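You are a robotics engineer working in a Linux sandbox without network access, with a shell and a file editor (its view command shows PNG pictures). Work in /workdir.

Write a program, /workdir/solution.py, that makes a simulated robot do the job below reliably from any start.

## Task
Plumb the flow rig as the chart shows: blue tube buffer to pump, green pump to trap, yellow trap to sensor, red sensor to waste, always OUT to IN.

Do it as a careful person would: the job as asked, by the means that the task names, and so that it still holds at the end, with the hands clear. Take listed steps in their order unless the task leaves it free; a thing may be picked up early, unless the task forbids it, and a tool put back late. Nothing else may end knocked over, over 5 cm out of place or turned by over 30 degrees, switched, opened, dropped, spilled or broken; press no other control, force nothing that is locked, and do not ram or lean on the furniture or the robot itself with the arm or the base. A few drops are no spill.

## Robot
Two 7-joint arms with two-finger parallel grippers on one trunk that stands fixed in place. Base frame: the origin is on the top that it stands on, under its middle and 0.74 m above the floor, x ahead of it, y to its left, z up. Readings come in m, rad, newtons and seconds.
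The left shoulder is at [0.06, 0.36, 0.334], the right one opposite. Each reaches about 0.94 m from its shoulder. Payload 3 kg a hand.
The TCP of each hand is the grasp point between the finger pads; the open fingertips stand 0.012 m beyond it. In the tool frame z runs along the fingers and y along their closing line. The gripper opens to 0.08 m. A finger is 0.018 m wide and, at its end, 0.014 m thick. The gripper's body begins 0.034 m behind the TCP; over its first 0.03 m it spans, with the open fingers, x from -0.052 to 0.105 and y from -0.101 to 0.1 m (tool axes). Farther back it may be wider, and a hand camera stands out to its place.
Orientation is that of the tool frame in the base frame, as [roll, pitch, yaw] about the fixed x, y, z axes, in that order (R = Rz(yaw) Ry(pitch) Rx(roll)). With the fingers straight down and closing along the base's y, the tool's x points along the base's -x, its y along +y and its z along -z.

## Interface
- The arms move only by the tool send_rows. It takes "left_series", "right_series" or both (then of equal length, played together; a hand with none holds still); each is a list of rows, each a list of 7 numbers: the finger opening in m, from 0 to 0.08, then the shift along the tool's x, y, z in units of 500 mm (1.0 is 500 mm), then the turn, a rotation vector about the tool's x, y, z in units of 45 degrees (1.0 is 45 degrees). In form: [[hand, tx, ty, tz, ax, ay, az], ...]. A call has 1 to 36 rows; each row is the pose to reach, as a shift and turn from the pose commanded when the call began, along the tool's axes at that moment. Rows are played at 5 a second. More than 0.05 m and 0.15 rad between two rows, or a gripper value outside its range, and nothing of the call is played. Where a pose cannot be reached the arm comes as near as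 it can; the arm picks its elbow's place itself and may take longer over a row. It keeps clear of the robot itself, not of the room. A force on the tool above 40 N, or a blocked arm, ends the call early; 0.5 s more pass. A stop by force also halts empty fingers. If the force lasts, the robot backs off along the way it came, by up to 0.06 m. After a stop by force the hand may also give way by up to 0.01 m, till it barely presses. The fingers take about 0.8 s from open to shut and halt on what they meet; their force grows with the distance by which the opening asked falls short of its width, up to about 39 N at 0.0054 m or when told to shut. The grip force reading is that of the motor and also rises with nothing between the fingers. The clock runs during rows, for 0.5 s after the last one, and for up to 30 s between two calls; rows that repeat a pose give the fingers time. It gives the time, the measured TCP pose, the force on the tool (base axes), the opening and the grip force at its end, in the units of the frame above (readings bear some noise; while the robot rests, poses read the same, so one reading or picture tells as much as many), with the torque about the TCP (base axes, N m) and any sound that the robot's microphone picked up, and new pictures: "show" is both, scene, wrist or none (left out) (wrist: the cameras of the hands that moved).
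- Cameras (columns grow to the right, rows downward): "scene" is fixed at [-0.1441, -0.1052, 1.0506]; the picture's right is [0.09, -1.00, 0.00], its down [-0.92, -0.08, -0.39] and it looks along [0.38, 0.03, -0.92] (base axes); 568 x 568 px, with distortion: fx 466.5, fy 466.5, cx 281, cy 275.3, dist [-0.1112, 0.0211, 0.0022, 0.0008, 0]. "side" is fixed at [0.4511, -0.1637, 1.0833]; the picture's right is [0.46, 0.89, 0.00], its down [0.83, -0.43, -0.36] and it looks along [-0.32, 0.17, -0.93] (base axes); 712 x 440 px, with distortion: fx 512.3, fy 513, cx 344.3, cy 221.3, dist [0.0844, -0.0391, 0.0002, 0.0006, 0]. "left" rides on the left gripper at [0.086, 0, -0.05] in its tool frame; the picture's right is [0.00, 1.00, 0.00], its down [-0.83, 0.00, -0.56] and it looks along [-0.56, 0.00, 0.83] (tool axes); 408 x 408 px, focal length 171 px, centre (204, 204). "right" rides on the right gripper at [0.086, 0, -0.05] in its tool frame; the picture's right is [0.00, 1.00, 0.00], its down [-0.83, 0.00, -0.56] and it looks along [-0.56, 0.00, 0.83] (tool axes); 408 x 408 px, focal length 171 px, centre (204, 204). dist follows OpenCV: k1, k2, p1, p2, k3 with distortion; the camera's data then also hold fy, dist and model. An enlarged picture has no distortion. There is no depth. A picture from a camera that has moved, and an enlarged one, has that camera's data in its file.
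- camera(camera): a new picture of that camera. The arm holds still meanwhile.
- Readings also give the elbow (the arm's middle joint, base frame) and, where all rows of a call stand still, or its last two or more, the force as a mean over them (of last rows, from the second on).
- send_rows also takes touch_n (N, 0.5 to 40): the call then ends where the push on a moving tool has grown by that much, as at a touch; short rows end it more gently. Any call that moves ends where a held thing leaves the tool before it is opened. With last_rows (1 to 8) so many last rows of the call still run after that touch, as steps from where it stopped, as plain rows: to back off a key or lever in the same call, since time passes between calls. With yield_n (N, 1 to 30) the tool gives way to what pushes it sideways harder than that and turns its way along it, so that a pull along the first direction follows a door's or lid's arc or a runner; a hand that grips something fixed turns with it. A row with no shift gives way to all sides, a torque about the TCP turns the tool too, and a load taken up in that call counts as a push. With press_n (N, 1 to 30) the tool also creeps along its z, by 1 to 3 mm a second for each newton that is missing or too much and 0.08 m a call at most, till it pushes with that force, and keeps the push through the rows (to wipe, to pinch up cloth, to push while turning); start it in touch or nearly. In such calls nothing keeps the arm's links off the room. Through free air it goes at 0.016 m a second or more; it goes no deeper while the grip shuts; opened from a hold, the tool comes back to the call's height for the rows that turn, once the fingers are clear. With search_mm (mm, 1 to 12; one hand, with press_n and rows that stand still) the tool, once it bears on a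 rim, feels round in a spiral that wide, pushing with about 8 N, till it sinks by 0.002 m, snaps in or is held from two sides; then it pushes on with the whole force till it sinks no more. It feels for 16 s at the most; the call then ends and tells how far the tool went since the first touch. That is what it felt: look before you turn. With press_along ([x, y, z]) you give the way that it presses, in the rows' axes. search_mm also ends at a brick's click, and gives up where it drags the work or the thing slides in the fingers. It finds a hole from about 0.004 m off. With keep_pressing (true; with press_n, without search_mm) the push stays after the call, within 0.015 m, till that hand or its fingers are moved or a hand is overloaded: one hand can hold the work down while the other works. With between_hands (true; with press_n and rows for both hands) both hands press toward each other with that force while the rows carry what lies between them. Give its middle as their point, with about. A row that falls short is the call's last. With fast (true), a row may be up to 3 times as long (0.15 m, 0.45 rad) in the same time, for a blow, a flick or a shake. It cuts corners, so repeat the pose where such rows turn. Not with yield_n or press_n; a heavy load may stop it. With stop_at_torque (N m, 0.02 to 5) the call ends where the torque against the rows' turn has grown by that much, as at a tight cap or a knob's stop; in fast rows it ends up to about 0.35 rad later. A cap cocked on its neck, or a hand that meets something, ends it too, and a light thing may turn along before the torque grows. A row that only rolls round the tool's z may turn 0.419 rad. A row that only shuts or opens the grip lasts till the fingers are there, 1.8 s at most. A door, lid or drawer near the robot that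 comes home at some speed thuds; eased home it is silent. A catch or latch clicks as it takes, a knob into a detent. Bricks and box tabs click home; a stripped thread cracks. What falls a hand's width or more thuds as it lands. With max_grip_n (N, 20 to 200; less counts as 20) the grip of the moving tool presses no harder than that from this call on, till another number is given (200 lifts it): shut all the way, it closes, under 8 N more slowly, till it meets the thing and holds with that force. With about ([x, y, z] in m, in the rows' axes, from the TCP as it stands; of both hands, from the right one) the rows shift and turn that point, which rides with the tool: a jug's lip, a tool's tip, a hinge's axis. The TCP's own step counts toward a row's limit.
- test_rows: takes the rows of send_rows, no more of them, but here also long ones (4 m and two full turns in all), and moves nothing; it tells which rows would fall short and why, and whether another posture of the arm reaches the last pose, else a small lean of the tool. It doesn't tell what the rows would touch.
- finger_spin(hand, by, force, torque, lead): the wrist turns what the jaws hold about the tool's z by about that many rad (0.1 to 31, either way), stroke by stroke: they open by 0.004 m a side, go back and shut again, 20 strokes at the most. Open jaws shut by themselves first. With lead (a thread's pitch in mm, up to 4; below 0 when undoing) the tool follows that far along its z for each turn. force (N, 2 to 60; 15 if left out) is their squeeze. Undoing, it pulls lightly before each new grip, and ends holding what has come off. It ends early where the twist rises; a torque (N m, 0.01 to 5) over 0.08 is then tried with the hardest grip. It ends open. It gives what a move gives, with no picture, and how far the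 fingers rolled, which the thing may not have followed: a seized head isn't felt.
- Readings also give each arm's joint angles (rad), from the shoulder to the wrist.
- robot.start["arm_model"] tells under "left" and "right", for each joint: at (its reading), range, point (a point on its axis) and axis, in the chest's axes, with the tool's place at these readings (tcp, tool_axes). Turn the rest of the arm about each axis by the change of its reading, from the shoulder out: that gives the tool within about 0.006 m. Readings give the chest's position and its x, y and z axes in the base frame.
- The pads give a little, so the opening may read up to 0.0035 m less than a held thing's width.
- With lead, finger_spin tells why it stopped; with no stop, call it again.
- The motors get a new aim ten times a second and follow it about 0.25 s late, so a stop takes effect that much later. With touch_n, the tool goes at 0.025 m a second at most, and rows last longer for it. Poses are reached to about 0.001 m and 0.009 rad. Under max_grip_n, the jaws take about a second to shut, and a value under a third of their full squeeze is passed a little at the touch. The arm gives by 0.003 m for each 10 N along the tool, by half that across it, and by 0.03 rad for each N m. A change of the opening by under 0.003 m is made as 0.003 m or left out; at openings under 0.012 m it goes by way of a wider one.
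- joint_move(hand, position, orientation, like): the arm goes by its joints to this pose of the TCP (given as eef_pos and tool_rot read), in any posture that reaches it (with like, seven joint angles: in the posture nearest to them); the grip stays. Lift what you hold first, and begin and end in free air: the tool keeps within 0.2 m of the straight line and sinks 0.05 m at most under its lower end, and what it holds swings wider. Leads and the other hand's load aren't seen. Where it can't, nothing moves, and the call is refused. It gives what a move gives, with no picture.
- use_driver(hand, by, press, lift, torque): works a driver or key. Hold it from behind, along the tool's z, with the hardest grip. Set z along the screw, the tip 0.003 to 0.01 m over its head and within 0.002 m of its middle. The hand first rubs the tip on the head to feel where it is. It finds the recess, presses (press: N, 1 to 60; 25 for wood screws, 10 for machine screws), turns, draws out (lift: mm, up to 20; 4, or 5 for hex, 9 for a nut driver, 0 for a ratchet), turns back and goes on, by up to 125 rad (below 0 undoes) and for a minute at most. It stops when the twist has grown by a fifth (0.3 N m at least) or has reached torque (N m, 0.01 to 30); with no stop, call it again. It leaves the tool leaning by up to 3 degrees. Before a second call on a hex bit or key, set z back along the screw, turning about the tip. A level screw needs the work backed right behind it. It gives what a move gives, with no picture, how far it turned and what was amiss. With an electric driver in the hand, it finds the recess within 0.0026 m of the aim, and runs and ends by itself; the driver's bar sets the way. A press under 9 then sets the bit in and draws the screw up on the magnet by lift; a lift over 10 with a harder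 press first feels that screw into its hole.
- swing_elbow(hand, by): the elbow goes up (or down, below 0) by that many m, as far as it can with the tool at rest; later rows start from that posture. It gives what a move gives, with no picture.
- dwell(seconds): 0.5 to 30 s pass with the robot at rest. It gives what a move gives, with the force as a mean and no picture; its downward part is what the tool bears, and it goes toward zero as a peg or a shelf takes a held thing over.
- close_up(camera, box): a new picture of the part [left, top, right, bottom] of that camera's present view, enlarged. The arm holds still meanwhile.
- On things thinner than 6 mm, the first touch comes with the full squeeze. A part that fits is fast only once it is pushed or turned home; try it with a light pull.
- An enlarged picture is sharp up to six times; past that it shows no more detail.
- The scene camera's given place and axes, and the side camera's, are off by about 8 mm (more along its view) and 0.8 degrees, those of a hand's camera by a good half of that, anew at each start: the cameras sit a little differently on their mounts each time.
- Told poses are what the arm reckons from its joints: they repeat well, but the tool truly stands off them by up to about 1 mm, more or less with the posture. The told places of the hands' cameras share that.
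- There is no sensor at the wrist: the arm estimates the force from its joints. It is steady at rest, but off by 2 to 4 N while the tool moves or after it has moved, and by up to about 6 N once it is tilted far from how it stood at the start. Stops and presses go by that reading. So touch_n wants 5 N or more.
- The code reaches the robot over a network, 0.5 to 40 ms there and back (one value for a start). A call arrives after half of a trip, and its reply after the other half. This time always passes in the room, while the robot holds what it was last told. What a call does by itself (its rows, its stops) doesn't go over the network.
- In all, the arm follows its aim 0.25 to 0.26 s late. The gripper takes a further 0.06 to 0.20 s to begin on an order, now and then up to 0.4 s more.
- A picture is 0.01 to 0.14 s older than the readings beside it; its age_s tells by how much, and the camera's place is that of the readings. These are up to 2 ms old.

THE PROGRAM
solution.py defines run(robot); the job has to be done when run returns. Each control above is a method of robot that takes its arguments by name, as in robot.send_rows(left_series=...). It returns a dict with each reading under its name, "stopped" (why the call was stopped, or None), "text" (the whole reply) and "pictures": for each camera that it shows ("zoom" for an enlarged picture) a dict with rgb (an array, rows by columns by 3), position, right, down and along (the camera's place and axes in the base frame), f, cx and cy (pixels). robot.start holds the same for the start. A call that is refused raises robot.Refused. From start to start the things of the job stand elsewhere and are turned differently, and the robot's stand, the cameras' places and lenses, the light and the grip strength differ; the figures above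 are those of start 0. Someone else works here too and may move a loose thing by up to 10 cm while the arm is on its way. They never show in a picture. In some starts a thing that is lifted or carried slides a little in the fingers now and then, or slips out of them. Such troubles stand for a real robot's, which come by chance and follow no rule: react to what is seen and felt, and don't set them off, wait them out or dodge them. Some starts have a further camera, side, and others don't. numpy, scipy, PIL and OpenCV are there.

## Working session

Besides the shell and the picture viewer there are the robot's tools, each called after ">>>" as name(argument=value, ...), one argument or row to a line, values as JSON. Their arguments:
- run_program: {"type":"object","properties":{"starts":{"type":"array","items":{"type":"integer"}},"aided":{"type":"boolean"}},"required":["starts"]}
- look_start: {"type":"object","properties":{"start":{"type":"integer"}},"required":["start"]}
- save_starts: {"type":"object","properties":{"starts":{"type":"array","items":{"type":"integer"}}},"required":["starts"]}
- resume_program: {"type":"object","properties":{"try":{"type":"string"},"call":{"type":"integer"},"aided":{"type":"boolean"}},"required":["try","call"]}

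Start 0 reads:
time_s: 0.0
left_eef_pos: [0.5252, 0.1639, 0.3767]
left_tool_rot: [-3.142, 0.0, 3.142]
left_contact_force: [0.0, 0.0, 0.0]
left_ft_torque: [0.0, 0.0, 0.0]
left_width: 0.08
left_grasp_force: 0.0
left_joint angles: [0.307, -0.159, 0.086, 2.135, 0.016, 1.166, 0.387]
left_elbow: [0.0872, 0.3439, 0.6591]
right_eef_pos: [0.5693, -0.2676, 0.4049]
right_tool_rot: [3.141, -0.002, 3.142]
right_contact_force: [0.0, 0.0, 0.0]
right_ft_torque: [0.0, 0.0, 0.0]
right_width: 0.08
right_grasp_force: 0.1
right_joint angles: [0.094, -0.133, 0.082, 2.032, 0.01, 1.244, 0.171]
right_elbow: [0.0989, -0.35, 0.6579]
chest position: [-0.0001, 0.0001, 0.3339]
chest axes: [[1.0, 0.0, 0.0], [0.0, 1.0, 0.0], [0.0, 0.0, 1.0]]
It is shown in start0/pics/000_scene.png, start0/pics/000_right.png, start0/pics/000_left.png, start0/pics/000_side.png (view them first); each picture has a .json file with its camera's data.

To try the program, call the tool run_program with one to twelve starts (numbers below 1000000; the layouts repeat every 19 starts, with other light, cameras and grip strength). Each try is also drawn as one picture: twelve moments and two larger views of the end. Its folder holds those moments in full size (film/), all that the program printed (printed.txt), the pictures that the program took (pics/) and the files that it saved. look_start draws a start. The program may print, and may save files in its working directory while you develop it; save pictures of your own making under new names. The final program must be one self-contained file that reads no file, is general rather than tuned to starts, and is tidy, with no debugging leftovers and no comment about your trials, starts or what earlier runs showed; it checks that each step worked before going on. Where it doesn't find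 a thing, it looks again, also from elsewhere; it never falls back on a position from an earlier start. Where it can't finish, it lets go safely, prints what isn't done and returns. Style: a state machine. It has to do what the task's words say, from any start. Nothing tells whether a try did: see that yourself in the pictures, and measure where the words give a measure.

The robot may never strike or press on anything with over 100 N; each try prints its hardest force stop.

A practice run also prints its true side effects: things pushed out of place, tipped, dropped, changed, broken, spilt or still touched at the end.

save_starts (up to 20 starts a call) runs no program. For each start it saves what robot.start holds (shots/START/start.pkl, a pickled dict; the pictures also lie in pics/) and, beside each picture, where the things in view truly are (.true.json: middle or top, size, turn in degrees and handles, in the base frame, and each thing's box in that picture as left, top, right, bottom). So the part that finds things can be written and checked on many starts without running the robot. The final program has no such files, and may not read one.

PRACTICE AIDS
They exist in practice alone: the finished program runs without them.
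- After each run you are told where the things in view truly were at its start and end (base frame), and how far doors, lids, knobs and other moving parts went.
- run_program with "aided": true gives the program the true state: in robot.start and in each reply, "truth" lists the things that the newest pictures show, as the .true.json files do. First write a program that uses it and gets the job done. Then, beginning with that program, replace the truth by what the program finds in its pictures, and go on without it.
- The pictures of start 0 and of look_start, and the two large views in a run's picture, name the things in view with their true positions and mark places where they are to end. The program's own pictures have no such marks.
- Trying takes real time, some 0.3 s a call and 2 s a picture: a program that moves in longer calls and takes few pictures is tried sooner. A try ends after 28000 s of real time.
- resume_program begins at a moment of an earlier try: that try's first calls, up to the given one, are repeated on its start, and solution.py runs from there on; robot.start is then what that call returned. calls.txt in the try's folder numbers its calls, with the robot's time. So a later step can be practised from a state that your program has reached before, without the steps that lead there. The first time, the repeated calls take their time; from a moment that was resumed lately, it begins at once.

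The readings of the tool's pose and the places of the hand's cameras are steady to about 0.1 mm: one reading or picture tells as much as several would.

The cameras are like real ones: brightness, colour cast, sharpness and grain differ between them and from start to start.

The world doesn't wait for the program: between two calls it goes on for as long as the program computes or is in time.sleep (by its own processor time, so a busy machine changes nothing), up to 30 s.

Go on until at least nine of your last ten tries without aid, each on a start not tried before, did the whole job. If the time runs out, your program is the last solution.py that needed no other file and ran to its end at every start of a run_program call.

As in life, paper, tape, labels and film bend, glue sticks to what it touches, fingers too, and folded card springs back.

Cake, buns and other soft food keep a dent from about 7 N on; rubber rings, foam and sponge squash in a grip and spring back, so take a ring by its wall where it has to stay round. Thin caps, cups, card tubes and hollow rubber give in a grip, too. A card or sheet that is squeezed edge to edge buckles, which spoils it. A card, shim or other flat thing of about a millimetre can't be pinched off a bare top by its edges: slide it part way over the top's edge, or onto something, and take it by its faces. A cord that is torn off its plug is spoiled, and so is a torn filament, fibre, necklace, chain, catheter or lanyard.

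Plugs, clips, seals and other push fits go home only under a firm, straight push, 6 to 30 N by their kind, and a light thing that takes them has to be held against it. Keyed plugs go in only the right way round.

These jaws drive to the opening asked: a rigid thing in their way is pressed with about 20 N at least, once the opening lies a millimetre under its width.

```bash
cd /workdir && ls -laR . | head -60 && cat start0/pics/*.json | head -150
```

```text
.:
total 16
drwxr-xr-x  4 agent agent 4096 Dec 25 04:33 .
drwxr-xr-x 22 root  root  4096 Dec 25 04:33 ..
drwxr-xr-x  2 agent agent 4096 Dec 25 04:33 pics
drwxr-xr-x  3 agent agent 4096 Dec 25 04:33 start0

./pics:
total 8
drwxr-xr-x 2 agent agent 4096 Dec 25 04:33 .
drwxr-xr-x 4 agent agent 4096 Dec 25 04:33 ..

./start0:
total 12
drwxr-xr-x 3 agent agent 4096 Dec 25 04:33 .
drwxr-xr-x 4 agent agent 4096 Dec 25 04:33 ..
drwxr-xr-x 2 agent agent 4096 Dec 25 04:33 pics

./start0/pics:
total 1332
drwxr-xr-x 2 agent agent   4096 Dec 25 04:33 .
drwxr-xr-x 3 agent agent   4096 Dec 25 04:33 ..
-rw-r--r-- 1 agent agent    197 Jan  1  1970 000_left.json
-rw-r--r-- 1 agent agent 241040 Jan  1  1970 000_left.png
-rw-r--r-- 1 agent agent    197 Jan  1  1970 000_right.json
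-rw-r--r-- 1 agent agent 227998 Jan  1  1970 000_right.png
-rw-r--r-- 1 agent agent    277 Jan  1  1970 000_scene.json
-rw-r--r-- 1 agent agent 453469 Jan  1  1970 000_scene.png
-rw-r--r-- 1 agent agent    276 Jan  1  1970 000_side.json
-rw-r--r-- 1 agent agent 410274 Jan  1  1970 000_side.png
{"position": [0.4389, 0.1643, 0.4267], "right": [-0.0009, 1.0, -0.0013], "down": [0.8266, 0.0014, 0.5628], "along": [0.5628, -0.0006, -0.8266], "f": 171.2, "cx": 204.0, "cy": 204.0, "age_s": 0.031}{"position": [0.4838, -0.2671, 0.4533], "right": [0.0003, 1.0, -0.0012], "down": [0.8274, 0.0004, 0.5616], "along": [0.5616, -0.0011, -0.8274], "f": 171.2, "cx": 204.0, "cy": 204.0, "age_s": 0.029}{"position": [-0.1441, -0.1052, 1.0506], "right": [0.0901, -0.9959, 0.0], "down": [-0.9189, -0.0832, -0.3855], "along": [0.384, 0.0347, -0.9227], "f": 466.5, "cx": 281.0, "cy": 275.3, "fy": 466.5, "dist": [-0.1112, 0.0211, 0.0022, 0.0008, 0], "model": "radial", "age_s": 0.116}{"position": [0.4511, -0.1637, 1.0833], "right": [0.4613, 0.8873, 0.0], "down": [0.8279, -0.4304, -0.3597], "along": [-0.3191, 0.1659, -0.9331], "f": 512.3, "cx": 344.3, "cy": 221.3, "fy": 513.0, "dist": [0.0844, -0.0391, 0.0002, 0.0006, 0], "model": "radial", "age_s": 0.106}
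```

View /workdir/start0/pics/000_scene.png

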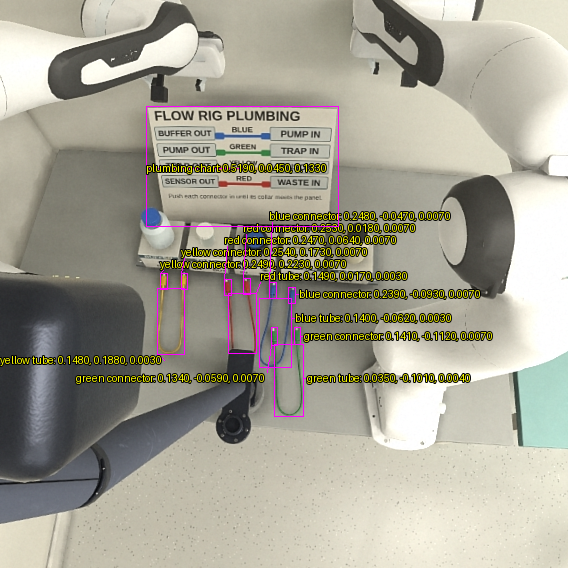

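View /workdir/start0/pics/000_right.png

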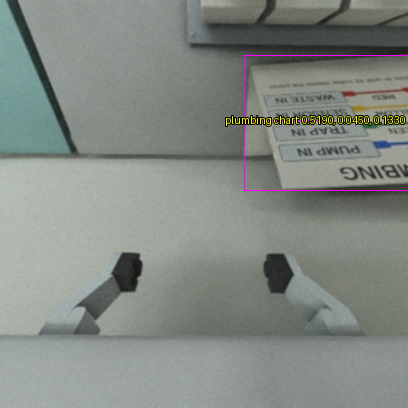

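View /workdir/start0/pics/000_left.png

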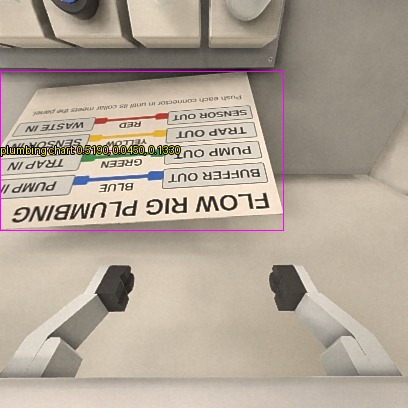

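View /workdir/start0/pics/000_side.png

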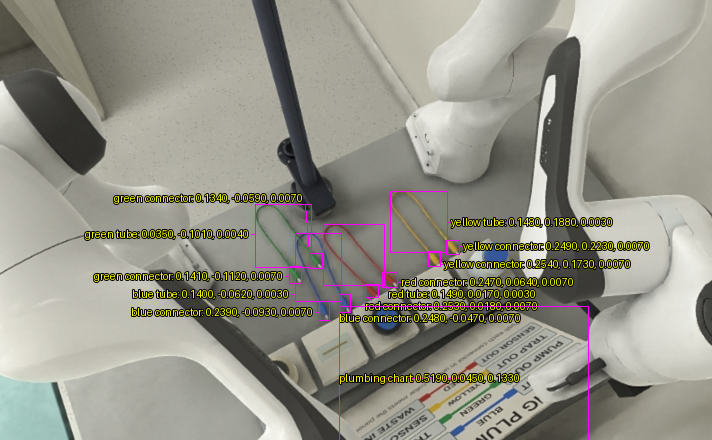

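>>> save_starts(
  starts=[0,1,2,3,4,5,6,7,8,9,10,11,12,13,14,15,16,17,18],
)

```text
shots/0: start.pkl, pics/000_scene.true.json, pics/000_right.true.json, pics/000_left.true.json, pics/000_side.true.json
shots/1: start.pkl, pics/000_scene.true.json, pics/000_right.true.json, pics/000_left.true.json, pics/000_side.true.json
shots/2: start.pkl, pics/000_scene.true.json, pics/000_right.true.json, pics/000_left.true.json, pics/000_side.true.json
shots/3: start.pkl, pics/000_scene.true.json, pics/000_right.true.json, pics/000_left.true.json, pics/000_side.true.json
shots/4: start.pkl, pics/000_scene.true.json, pics/000_right.true.json, pics/000_left.true.json, pics/000_side.true.json
shots/5: start.pkl, pics/000_scene.true.json, pics/000_right.true.json, pics/000_left.true.json, pics/000_side.true.json
shots/6: start.pkl, pics/000_scene.true.json, pics/000_right.true.json, pics/000_left.true.json, pics/000_side.true.json
shots/7: start.pkl, pics/000_scene.true.json, pics/000_right.true.json, pics/000_left.true.json, pics/000_side.true.json
shots/8: start.pkl, pics/000_scene.true.json, pics/000_right.true.json, pics/000_left.true.json, pics/000_side.true.json
shots/9: start.pkl, pics/000_scene.true.json, pics/000_right.true.json, pics/000_left.true.json, pics/000_side.true.json
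shots/10: start.pkl, pics/000_scene.true.json, pics/000_right.true.json, pics/000_left.true.json, pics/000_side.true.json
shots/11: start.pkl, pics/000_scene.true.json, pics/000_right.true.json, pics/000_left.true.json, pics/000_side.true.json
shots/12: start.pkl, pics/000_scene.true.json, pics/000_right.true.json, pics/000_left.true.json, pics/000_side.true.json
shots/13: start.pkl, pics/000_scene.true.json, pics/000_right.true.json, pics/000_left.true.json, pics/000_side.true.json
shots/14: start.pkl, pics/000_scene.true.json, pics/000_right.true.json, pics/000_left.true.json, pics/000_side.true.json
shots/15: start.pkl, pics/000_scene.true.json, pics/000_right.true.json, pics/000_left.true.json, pics/000_side.true.json
shots/16: start.pkl, pics/000_scene.true.json, pics/000_right.true.json, pics/000_left.true.json, pics/000_side.true.json
shots/17: start.pkl, pics/000_scene.true.json, pics/000_right.true.json, pics/000_left.true.json, pics/000_side.true.json
shots/18: start.pkl, pics/000_scene.true.json, pics/000_right.true.json, pics/000_left.true.json, pics/000_side.true.json
```

```bash
cd /workdir && nproc && free -g && python3 -V && python3 -c "
import numpy, scipy, cv2, PIL; print(numpy.__version__, scipy.__version__, cv2.__version__, PIL.__version__)"; pip list 2>/dev/null | head -50
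```

```text
2
               total        used        free      shared  buff/cache   available
Mem:               3           0           3           0           0           3
Swap:              0           0           0
Python 3.13.15
2.3.5 1.16.1 4.12.0 12.3.0
```

```bash
cd /workdir && ls shots/0 shots/0/pics shots/1/pics && cat shots/0/pics/000_scene.true.json; echo; python3 -c "
import pickle
s=pickle.load(open('shots/0/start.pkl','rb'))
for k,v in s.items():
    if k=='pictures':
        for c,p in v.items(): print(c,{a:(b.shape if hasattr(b,'shape') else b) for a,b in p.items()})
    else: print(k,repr(v))
"
```

```text
shots/0:
pics
start.pkl

shots/0/pics:
000_left.json
000_left.png
000_left.true.json
000_right.json
000_right.png
000_right.true.json
000_scene.json
000_scene.png
000_scene.true.json
000_side.json
000_side.png
000_side.true.json

shots/1/pics:
000_left.json
000_left.png
000_left.true.json
000_right.json
000_right.png
000_right.true.json
000_scene.json
000_scene.png
000_scene.true.json
000_side.json
000_side.png
000_side.true.json
{"time_s": 0.0, "things": [{"name": "yellow tube", "centre": [0.148, 0.188, 0.003], "corners": [[0.235, 0.171, 0.007], [0.231, 0.221, 0.007], [0.079, 0.196, 0.002], [0.084, 0.162, 0.002]], "top_z": 0.007, "box": [157, 288, 184, 354]}, {"name": "yellow connector", "centre": [0.249, 0.223, 0.007], "size": [0.013, 0.013, 0.042], "yaw": -84.0, "tilt": 90, "foot_top_z": [0.0, 0.013], "box": [160, 273, 167, 289]}, {"name": "yellow connector", "centre": [0.254, 0.173, 0.007], "size": [0.013, 0.013, 0.042], "yaw": -84.0, "tilt": 90, "foot_top_z": [0.0, 0.013], "box": [181, 273, 187, 289]}, {"name": "red tube", "centre": [0.149, 0.017, 0.003], "corners": [[0.235, 0.013, 0.007], [0.229, 0.059, 0.007], [0.079, 0.02, 0.002], [0.087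, -0.014, 0.002]], "top_z": 0.007, "box": [228, 293, 256, 353]}, {"name": "red connector", "centre": [0.247, 0.064, 0.007], "size": [0.013, 0.013, 0.042], "yaw": -75.0, "tilt": 90, "foot_top_z": [0.0, 0.013], "box": [224, 279, 231, 295]}, {"name": "red connector", "centre": [0.253, 0.018, 0.007], "size": [0.013, 0.013, 0.042], "yaw": -75.0, "tilt": 90, "foot_top_z": [0.0, 0.013], "box": [243, 278, 250, 294]}, {"name": "blue tube", "centre": [0.14, -0.062, 0.003], "corners": [[0.229, -0.046, 0.007], [0.074, -0.038, 0.002], [0.071, -0.072, 0.002], [0.221, -0.092, 0.007]], "top_z": 0.007, "box": [259, 298, 291, 367]}, {"name": "blue connector", "centre": [0.248, -0.047, 0.007], "size": [0.013, 0.013, 0.042], "yaw": -92.0, "tilt": 90, "foot_top_z": [0.0, 0.013], "box": [269, 282, 276, 298]}, {"name": "blue connector", "centre": [0.239, -0.093, 0.007], "size": [0.013, 0.013, 0.042], "yaw": -94.0, "tilt": 90, "foot_top_z": [0.0, 0.013], "box": [288, 287, 295, 303]}, {"name": "green tube", "centre": [0.035, -0.101, 0.004], "corners": [[0.122, -0.115, 0.007], [0.115, -0.063, 0.008], [-0.034, -0.091, 0.002], [-0.028, -0.129, 0.002]], "top_z": 0.008, "box": [274, 344, 303, 416]}, {"name": "green connector", "centre": [0.134, -0.059, 0.007], "size": [0.013, 0.013, 0.042], "yaw": -80.0, "tilt": 87, "foot_top_z": [-0.001, 0.015], "box": [271, 327, 277, 345]}, {"name": "green connector", "centre": [0.141, -0.112, 0.007], "size": [0.013, 0.013, 0.042], "yaw": -82.0, "tilt": 90, "foot_top_z": [0.0, 0.013], "box": [294, 327, 300, 344]}, {"name": "plumbing chart", "centre": [0.519, 0.045, 0.133], "size": [0.42, 0.193, 0.265], "yaw": -86.0, "tilt": 0, "foot_top_z": [0.0, 0.265], "box": [146, 106, 338, 226]}]}
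stopped None
text 'time_s: 0.0\nleft_eef_pos: [0.5252, 0.1639, 0.3767]\nleft_tool_rot: [-3.142, 0.0, 3.142]\nleft_contact_force: [0.0, 0.0, 0.0]\nleft_ft_torque: [0.0, 0.0, 0.0]\nleft_width: 0.08\nleft_grasp_force: 0.0\nleft_joint angles: [0.307, -0.159, 0.086, 2.135, 0.016, 1.166, 0.387]\nleft_elbow: [0.0872, 0.3439, 0.6591]\nright_eef_pos: [0.5693, -0.2676, 0.4049]\nright_tool_rot: [3.141, -0.002, 3.142]\nright_contact_force: [0.0, 0.0, 0.0]\nright_ft_torque: [0.0, 0.0, 0.0]\nright_width: 0.08\nright_grasp_force: 0.1\nright_joint angles: [0.094, -0.133, 0.082, 2.032, 0.01, 1.244, 0.171]\nright_elbow: [0.0989, -0.35, 0.6579]\nchest position: [-0.0001, 0.0001, 0.3339]\nchest axes: [[1.0, 0.0, 0.0], [0.0, 1.0, 0.0], [0.0, 0.0, 1.0]]'
time_s 0.0
left_eef_pos [0.5252, 0.1639, 0.3767]
left_tool_rot [-3.142, 0.0, 3.142]
left_contact_force [0.0, 0.0, 0.0]
left_ft_torque [0.0, 0.0, 0.0]
left_width 0.08
left_grasp_force 0.0
left_joint angles [0.307, -0.159, 0.086, 2.135, 0.016, 1.166, 0.387]
left_elbow [0.0872, 0.3439, 0.6591]
right_eef_pos [0.5693, -0.2676, 0.4049]
right_tool_rot [3.141, -0.002, 3.142]
right_contact_force [0.0, 0.0, 0.0]
right_ft_torque [0.0, 0.0, 0.0]
right_width 0.08
right_grasp_force 0.1
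right_joint angles [0.094, -0.133, 0.082, 2.032, 0.01, 1.244, 0.171]
right_elbow [0.0989, -0.35, 0.6579]
chest position [-0.0001, 0.0001, 0.3339]
chest axes [[1.0, 0.0, 0.0], [0.0, 1.0, 0.0], [0.0, 0.0, 1.0]]
scene {'position': (3,), 'right': (3,), 'down': (3,), 'along': (3,), 'f': 466.5, 'cx': 281.0, 'cy': 275.3, 'fy': 466.5, 'dist': (5,), 'model': 'radial', 'age_s': 0.116, 'rgb': (568, 568, 3)}
right {'position': (3,), 'right': (3,), 'down': (3,), 'along': (3,), 'f': 171.2, 'cx': 204.0, 'cy': 204.0, 'age_s': 0.029, 'rgb': (408, 408, 3)}
left {'position': (3,), 'right': (3,), 'down': (3,), 'along': (3,), 'f': 171.2, 'cx': 204.0, 'cy': 204.0, 'age_s': 0.031, 'rgb': (408, 408, 3)}
side {'position': (3,), 'right': (3,), 'down': (3,), 'along': (3,), 'f': 512.3, 'cx': 344.3, 'cy': 221.3, 'fy': 513.0, 'dist': (5,), 'model': 'radial', 'age_s': 0.106, 'rgb': (440, 712, 3)}
arm_model {'left': {'at': [0.30788, -0.15952, 0.08622, 2.13454, 0.01571, 1.1664, 0.38711], 'range': [[-2.86234, 2.86234], [-1.72788, 1.72788], [-2.86234, 2.86234], [0.10472, 3.03687], [-2.86234, 2.86234], [-0.57596, 3.12414], [-3.64774, 2.07694]], 'point': [[0.06, 0.36, 0.0], [0.06, 0.36, 0.0], [0.0122, 0.3752, 0.312], [0.0873, 0.3439, 0.3251], [0.4438, 0.1972, 0.2497], [0.4438, 0.1972, 0.2497], [0.5253, 0.164, 0.1427]], 'axis': [[0.0, 0.0, -1.0], [0.303, 0.953, 0.0], [0.1514, -0.0481, -0.9873], [0.3828, 0.9237, 0.0137], [-0.8512, 0.3469, 0.3938], [0.3771, 0.9262, -0.0008], [0.0007, 0.0006, 1.0]], 'slides': [False, False, False, False, False, False, False], 'tcp': [0.5252, 0.1639, 0.0427], 'tool_axes': [[-1.0, -0.0005, 0.0007], [-0.0005, 1.0, -0.0006], [-0.0007, -0.0006, -1.0]]}, 'right': {'at': [0.09338, -0.1323, 0.08203, 2.03174, 0.01117, 1.24407, 0.17191], 'range': [[-2.86234, 2.86234], [-1.72788, 1.72788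], [-2.86234, 2.86234], [0.10472, 3.03687], [-2.86234, 2.86234], [-0.57596, 3.12414], [-3.64774, 2.07694]], 'point': [[0.06, -0.36, 0.0], [0.06, -0.36, 0.0], [0.0185, -0.3639, 0.3133], [0.099, -0.3496, 0.3241], [0.4832, -0.2822, 0.2781], [0.4832, -0.2822, 0.2781], [0.5697, -0.2673, 0.1709]], 'axis': [[0.0, 0.0, 1.0], [-0.0933, 0.9956, 0.0], [-0.1314, -0.0123, 0.9913], [-0.1738, 0.9847, -0.0108], [0.9326, 0.1611, -0.3231], [-0.1702, 0.9854, -0.0002], [-0.0023, -0.0006, -1.0]], 'slides': [False, False, False, False, False, False, False], 'tcp': [0.5694, -0.2674, 0.0709], 'tool_axes': [[-1.0, 0.0008, 0.0023], [0.0008, 1.0, -0.0006], [-0.0023, -0.0006, -1.0]]}}
```

```bash
cd /workdir && mkdir -p v && python3 -c "
import pickle, numpy as np, cv2
ims=[]
for i in range(19):
    s=pickle.load(open(f'shots/{i}/start.pkl','rb'))
    p=s['pictures']['scene']
    print(i,list(s['pictures']),p['rgb'].shape,p['position'],p['along'],p['f'],s['left_eef_pos'],s['right_eef_pos'],s['chest position'])
    im=cv2.resize(p['rgb'],(560,560)); cv2.putText(im,str(i),(10,30),0,1,(255,0,0),2)
    ims.append(im)
ims.append(ims[0]*0)
for k in range(0,20,6):
    a=(ims[k:k+6]+[ims[0]*0]*6)[:6]
    cv2.imwrite(f'v/sc{k}.png',np.vstack([np.hstack(a[:3]),np.hstack(a[3:])])[...,::-1])
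"
```

```text
0 ['scene', 'right', 'left', 'side'] (568, 568, 3) [-0.1441 -0.1052  1.0506] [ 0.384   0.0347 -0.9227] 466.5 [0.5252, 0.1639, 0.3767] [0.5693, -0.2676, 0.4049] [-0.0001, 0.0001, 0.3339]
1 ['scene', 'right', 'left', 'side'] (568, 568, 3) [-1.003e-01  3.000e-04  8.774e-01] [ 0.3624  0.002  -0.932 ] 299.0 [0.5955, 0.206, 0.3542] [0.4489, -0.1844, 0.3151] [-0.0, 0.0, 0.334]
2 ['scene', 'right', 'left', 'side'] (568, 568, 3) [-0.0642  0.0437  1.0624] [ 0.2968 -0.0349 -0.9543] 472.2 [0.5828, 0.253, 0.3649] [0.4938, -0.1614, 0.3364] [-0.0, 0.0001, 0.3341]
3 ['scene', 'right', 'left', 'side'] (568, 568, 3) [-0.0516 -0.0861  1.0151] [ 0.2467  0.2453 -0.9375] 412.7 [0.4139, 0.4125, 0.4037] [0.4839, -0.0455, 0.373] [-0.0001, -0.0, 0.3341]
4 ['scene', 'right', 'left', 'side'] (568, 568, 3) [-0.1389 -0.0154  1.3679] [ 0.2191  0.0271 -0.9753] 686.7 [0.5744, 0.1922, 0.2972] [0.4839, -0.2448, 0.3975] [0.0001, 0.0001, 0.3338]
5 ['scene', 'right', 'left', 'side'] (568, 568, 3) [-0.0083  0.0298  1.0824] [ 0.1257 -0.073  -0.9894] 513.3 [0.5424, 0.2684, 0.4006] [0.446, -0.1895, 0.3239] [0.0, 0.0001, 0.334]
6 ['scene', 'right', 'left', 'side'] (568, 568, 3) [-0.0014 -0.087   1.0156] [ 0.13    0.1833 -0.9744] 465.3 [0.4552, 0.2402, 0.3166] [0.5164, -0.1655, 0.3145] [-0.0001, -0.0, 0.334]
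7 ['scene', 'right', 'left', 'side'] (568, 568, 3) [-0.0204  0.0878  1.0377] [ 0.1303 -0.0928 -0.9871] 530.5 [0.4956, 0.2613, 0.3109] [0.4383, -0.2078, 0.3651] [-0.0001, 0.0001, 0.3341]
8 ['scene', 'right', 'left', 'side'] (568, 568, 3) [-1.026e-01 -5.000e-04  8.758e-01] [ 0.3368 -0.003  -0.9416] 335.3 [0.5715, 0.2224, 0.3473] [0.5627, -0.2669, 0.3348] [0.0001, 0.0002, 0.3338]
9 ['scene', 'right', 'left', 'side'] (568, 568, 3) [-0.0954  0.0051  0.8812] [ 0.4172  0.0334 -0.9082] 310.9 [0.5205, 0.254, 0.3986] [0.5958, -0.2468, 0.3162] [-0.0001, 0.0002, 0.334]
10 ['scene', 'right', 'left', 'side'] (568, 568, 3) [-9.330e-02  2.000e-04  8.828e-01] [ 0.4408  0.0013 -0.8976] 290.1 [0.4984, 0.2236, 0.321] [0.5944, -0.246, 0.3297] [-0.0, 0.0001, 0.334]
11 ['scene', 'right', 'left', 'side'] (568, 568, 3) [-2.0000e-04 -2.2900e-02  1.0547e+00] [ 0.1101  0.0511 -0.9926] 538.5 [0.5479, 0.2455, 0.3003] [0.4259, -0.2325, 0.3621] [0.0004, -0.0001, 0.3339]
12 ['scene', 'right', 'left', 'side'] (568, 568, 3) [-0.0494  0.0143  1.0995] [ 0.2867 -0.1023 -0.9525] 416.4 [0.5809, 0.2213, 0.4009] [0.5829, -0.3146, 0.3961] [-0.0001, -0.0001, 0.3338]
13 ['scene', 'right', 'left', 'side'] (568, 568, 3) [-0.0563 -0.0753  1.0589] [ 0.2654  0.1467 -0.9529] 420.6 [0.5481, 0.2463, 0.3676] [0.4596, -0.2385, 0.3068] [0.0001, -0.0, 0.3339]
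14 ['scene', 'right', 'left', 'side'] (568, 568, 3) [-0.0918  0.1586  1.0155] [ 0.2826 -0.1795 -0.9423] 466.1 [0.5114, 0.2469, 0.3612] [0.4463, -0.1908, 0.3535] [-0.0001, 0.0001, 0.3341]
15 ['scene', 'right', 'left', 'side'] (568, 568, 3) [-0.067   0.1576  1.0502] [ 0.2441 -0.2375 -0.9402] 444.2 [0.578, 0.2626, 0.3251] [0.5821, -0.2705, 0.2977] [-0.0, 0.0001, 0.334]
16 ['scene', 'right', 'left', 'side'] (568, 568, 3) [-0.1014 -0.0912  1.0109] [ 0.2941  0.1675 -0.941 ] 419.4 [0.5766, 0.1946, 0.3268] [0.504, -0.2064, 0.3117] [-0.0, 0.0002, 0.3341]
17 ['scene', 'right', 'left', 'side'] (568, 568, 3) [-0.0593  0.1206  1.0111] [ 0.19   -0.1885 -0.9635] 472.1 [0.543, 0.1696, 0.3245] [0.4537, -0.1723, 0.3213] [0.0, 0.0001, 0.3341]
18 ['scene', 'right', 'left', 'side'] (568, 568, 3) [-0.0833 -0.1924  1.0385] [ 0.2913  0.2452 -0.9247] 448.4 [0.5613, 0.2182, 0.3505] [0.5568, -0.2687, 0.3646] [0.0, -0.0, 0.3338]
```

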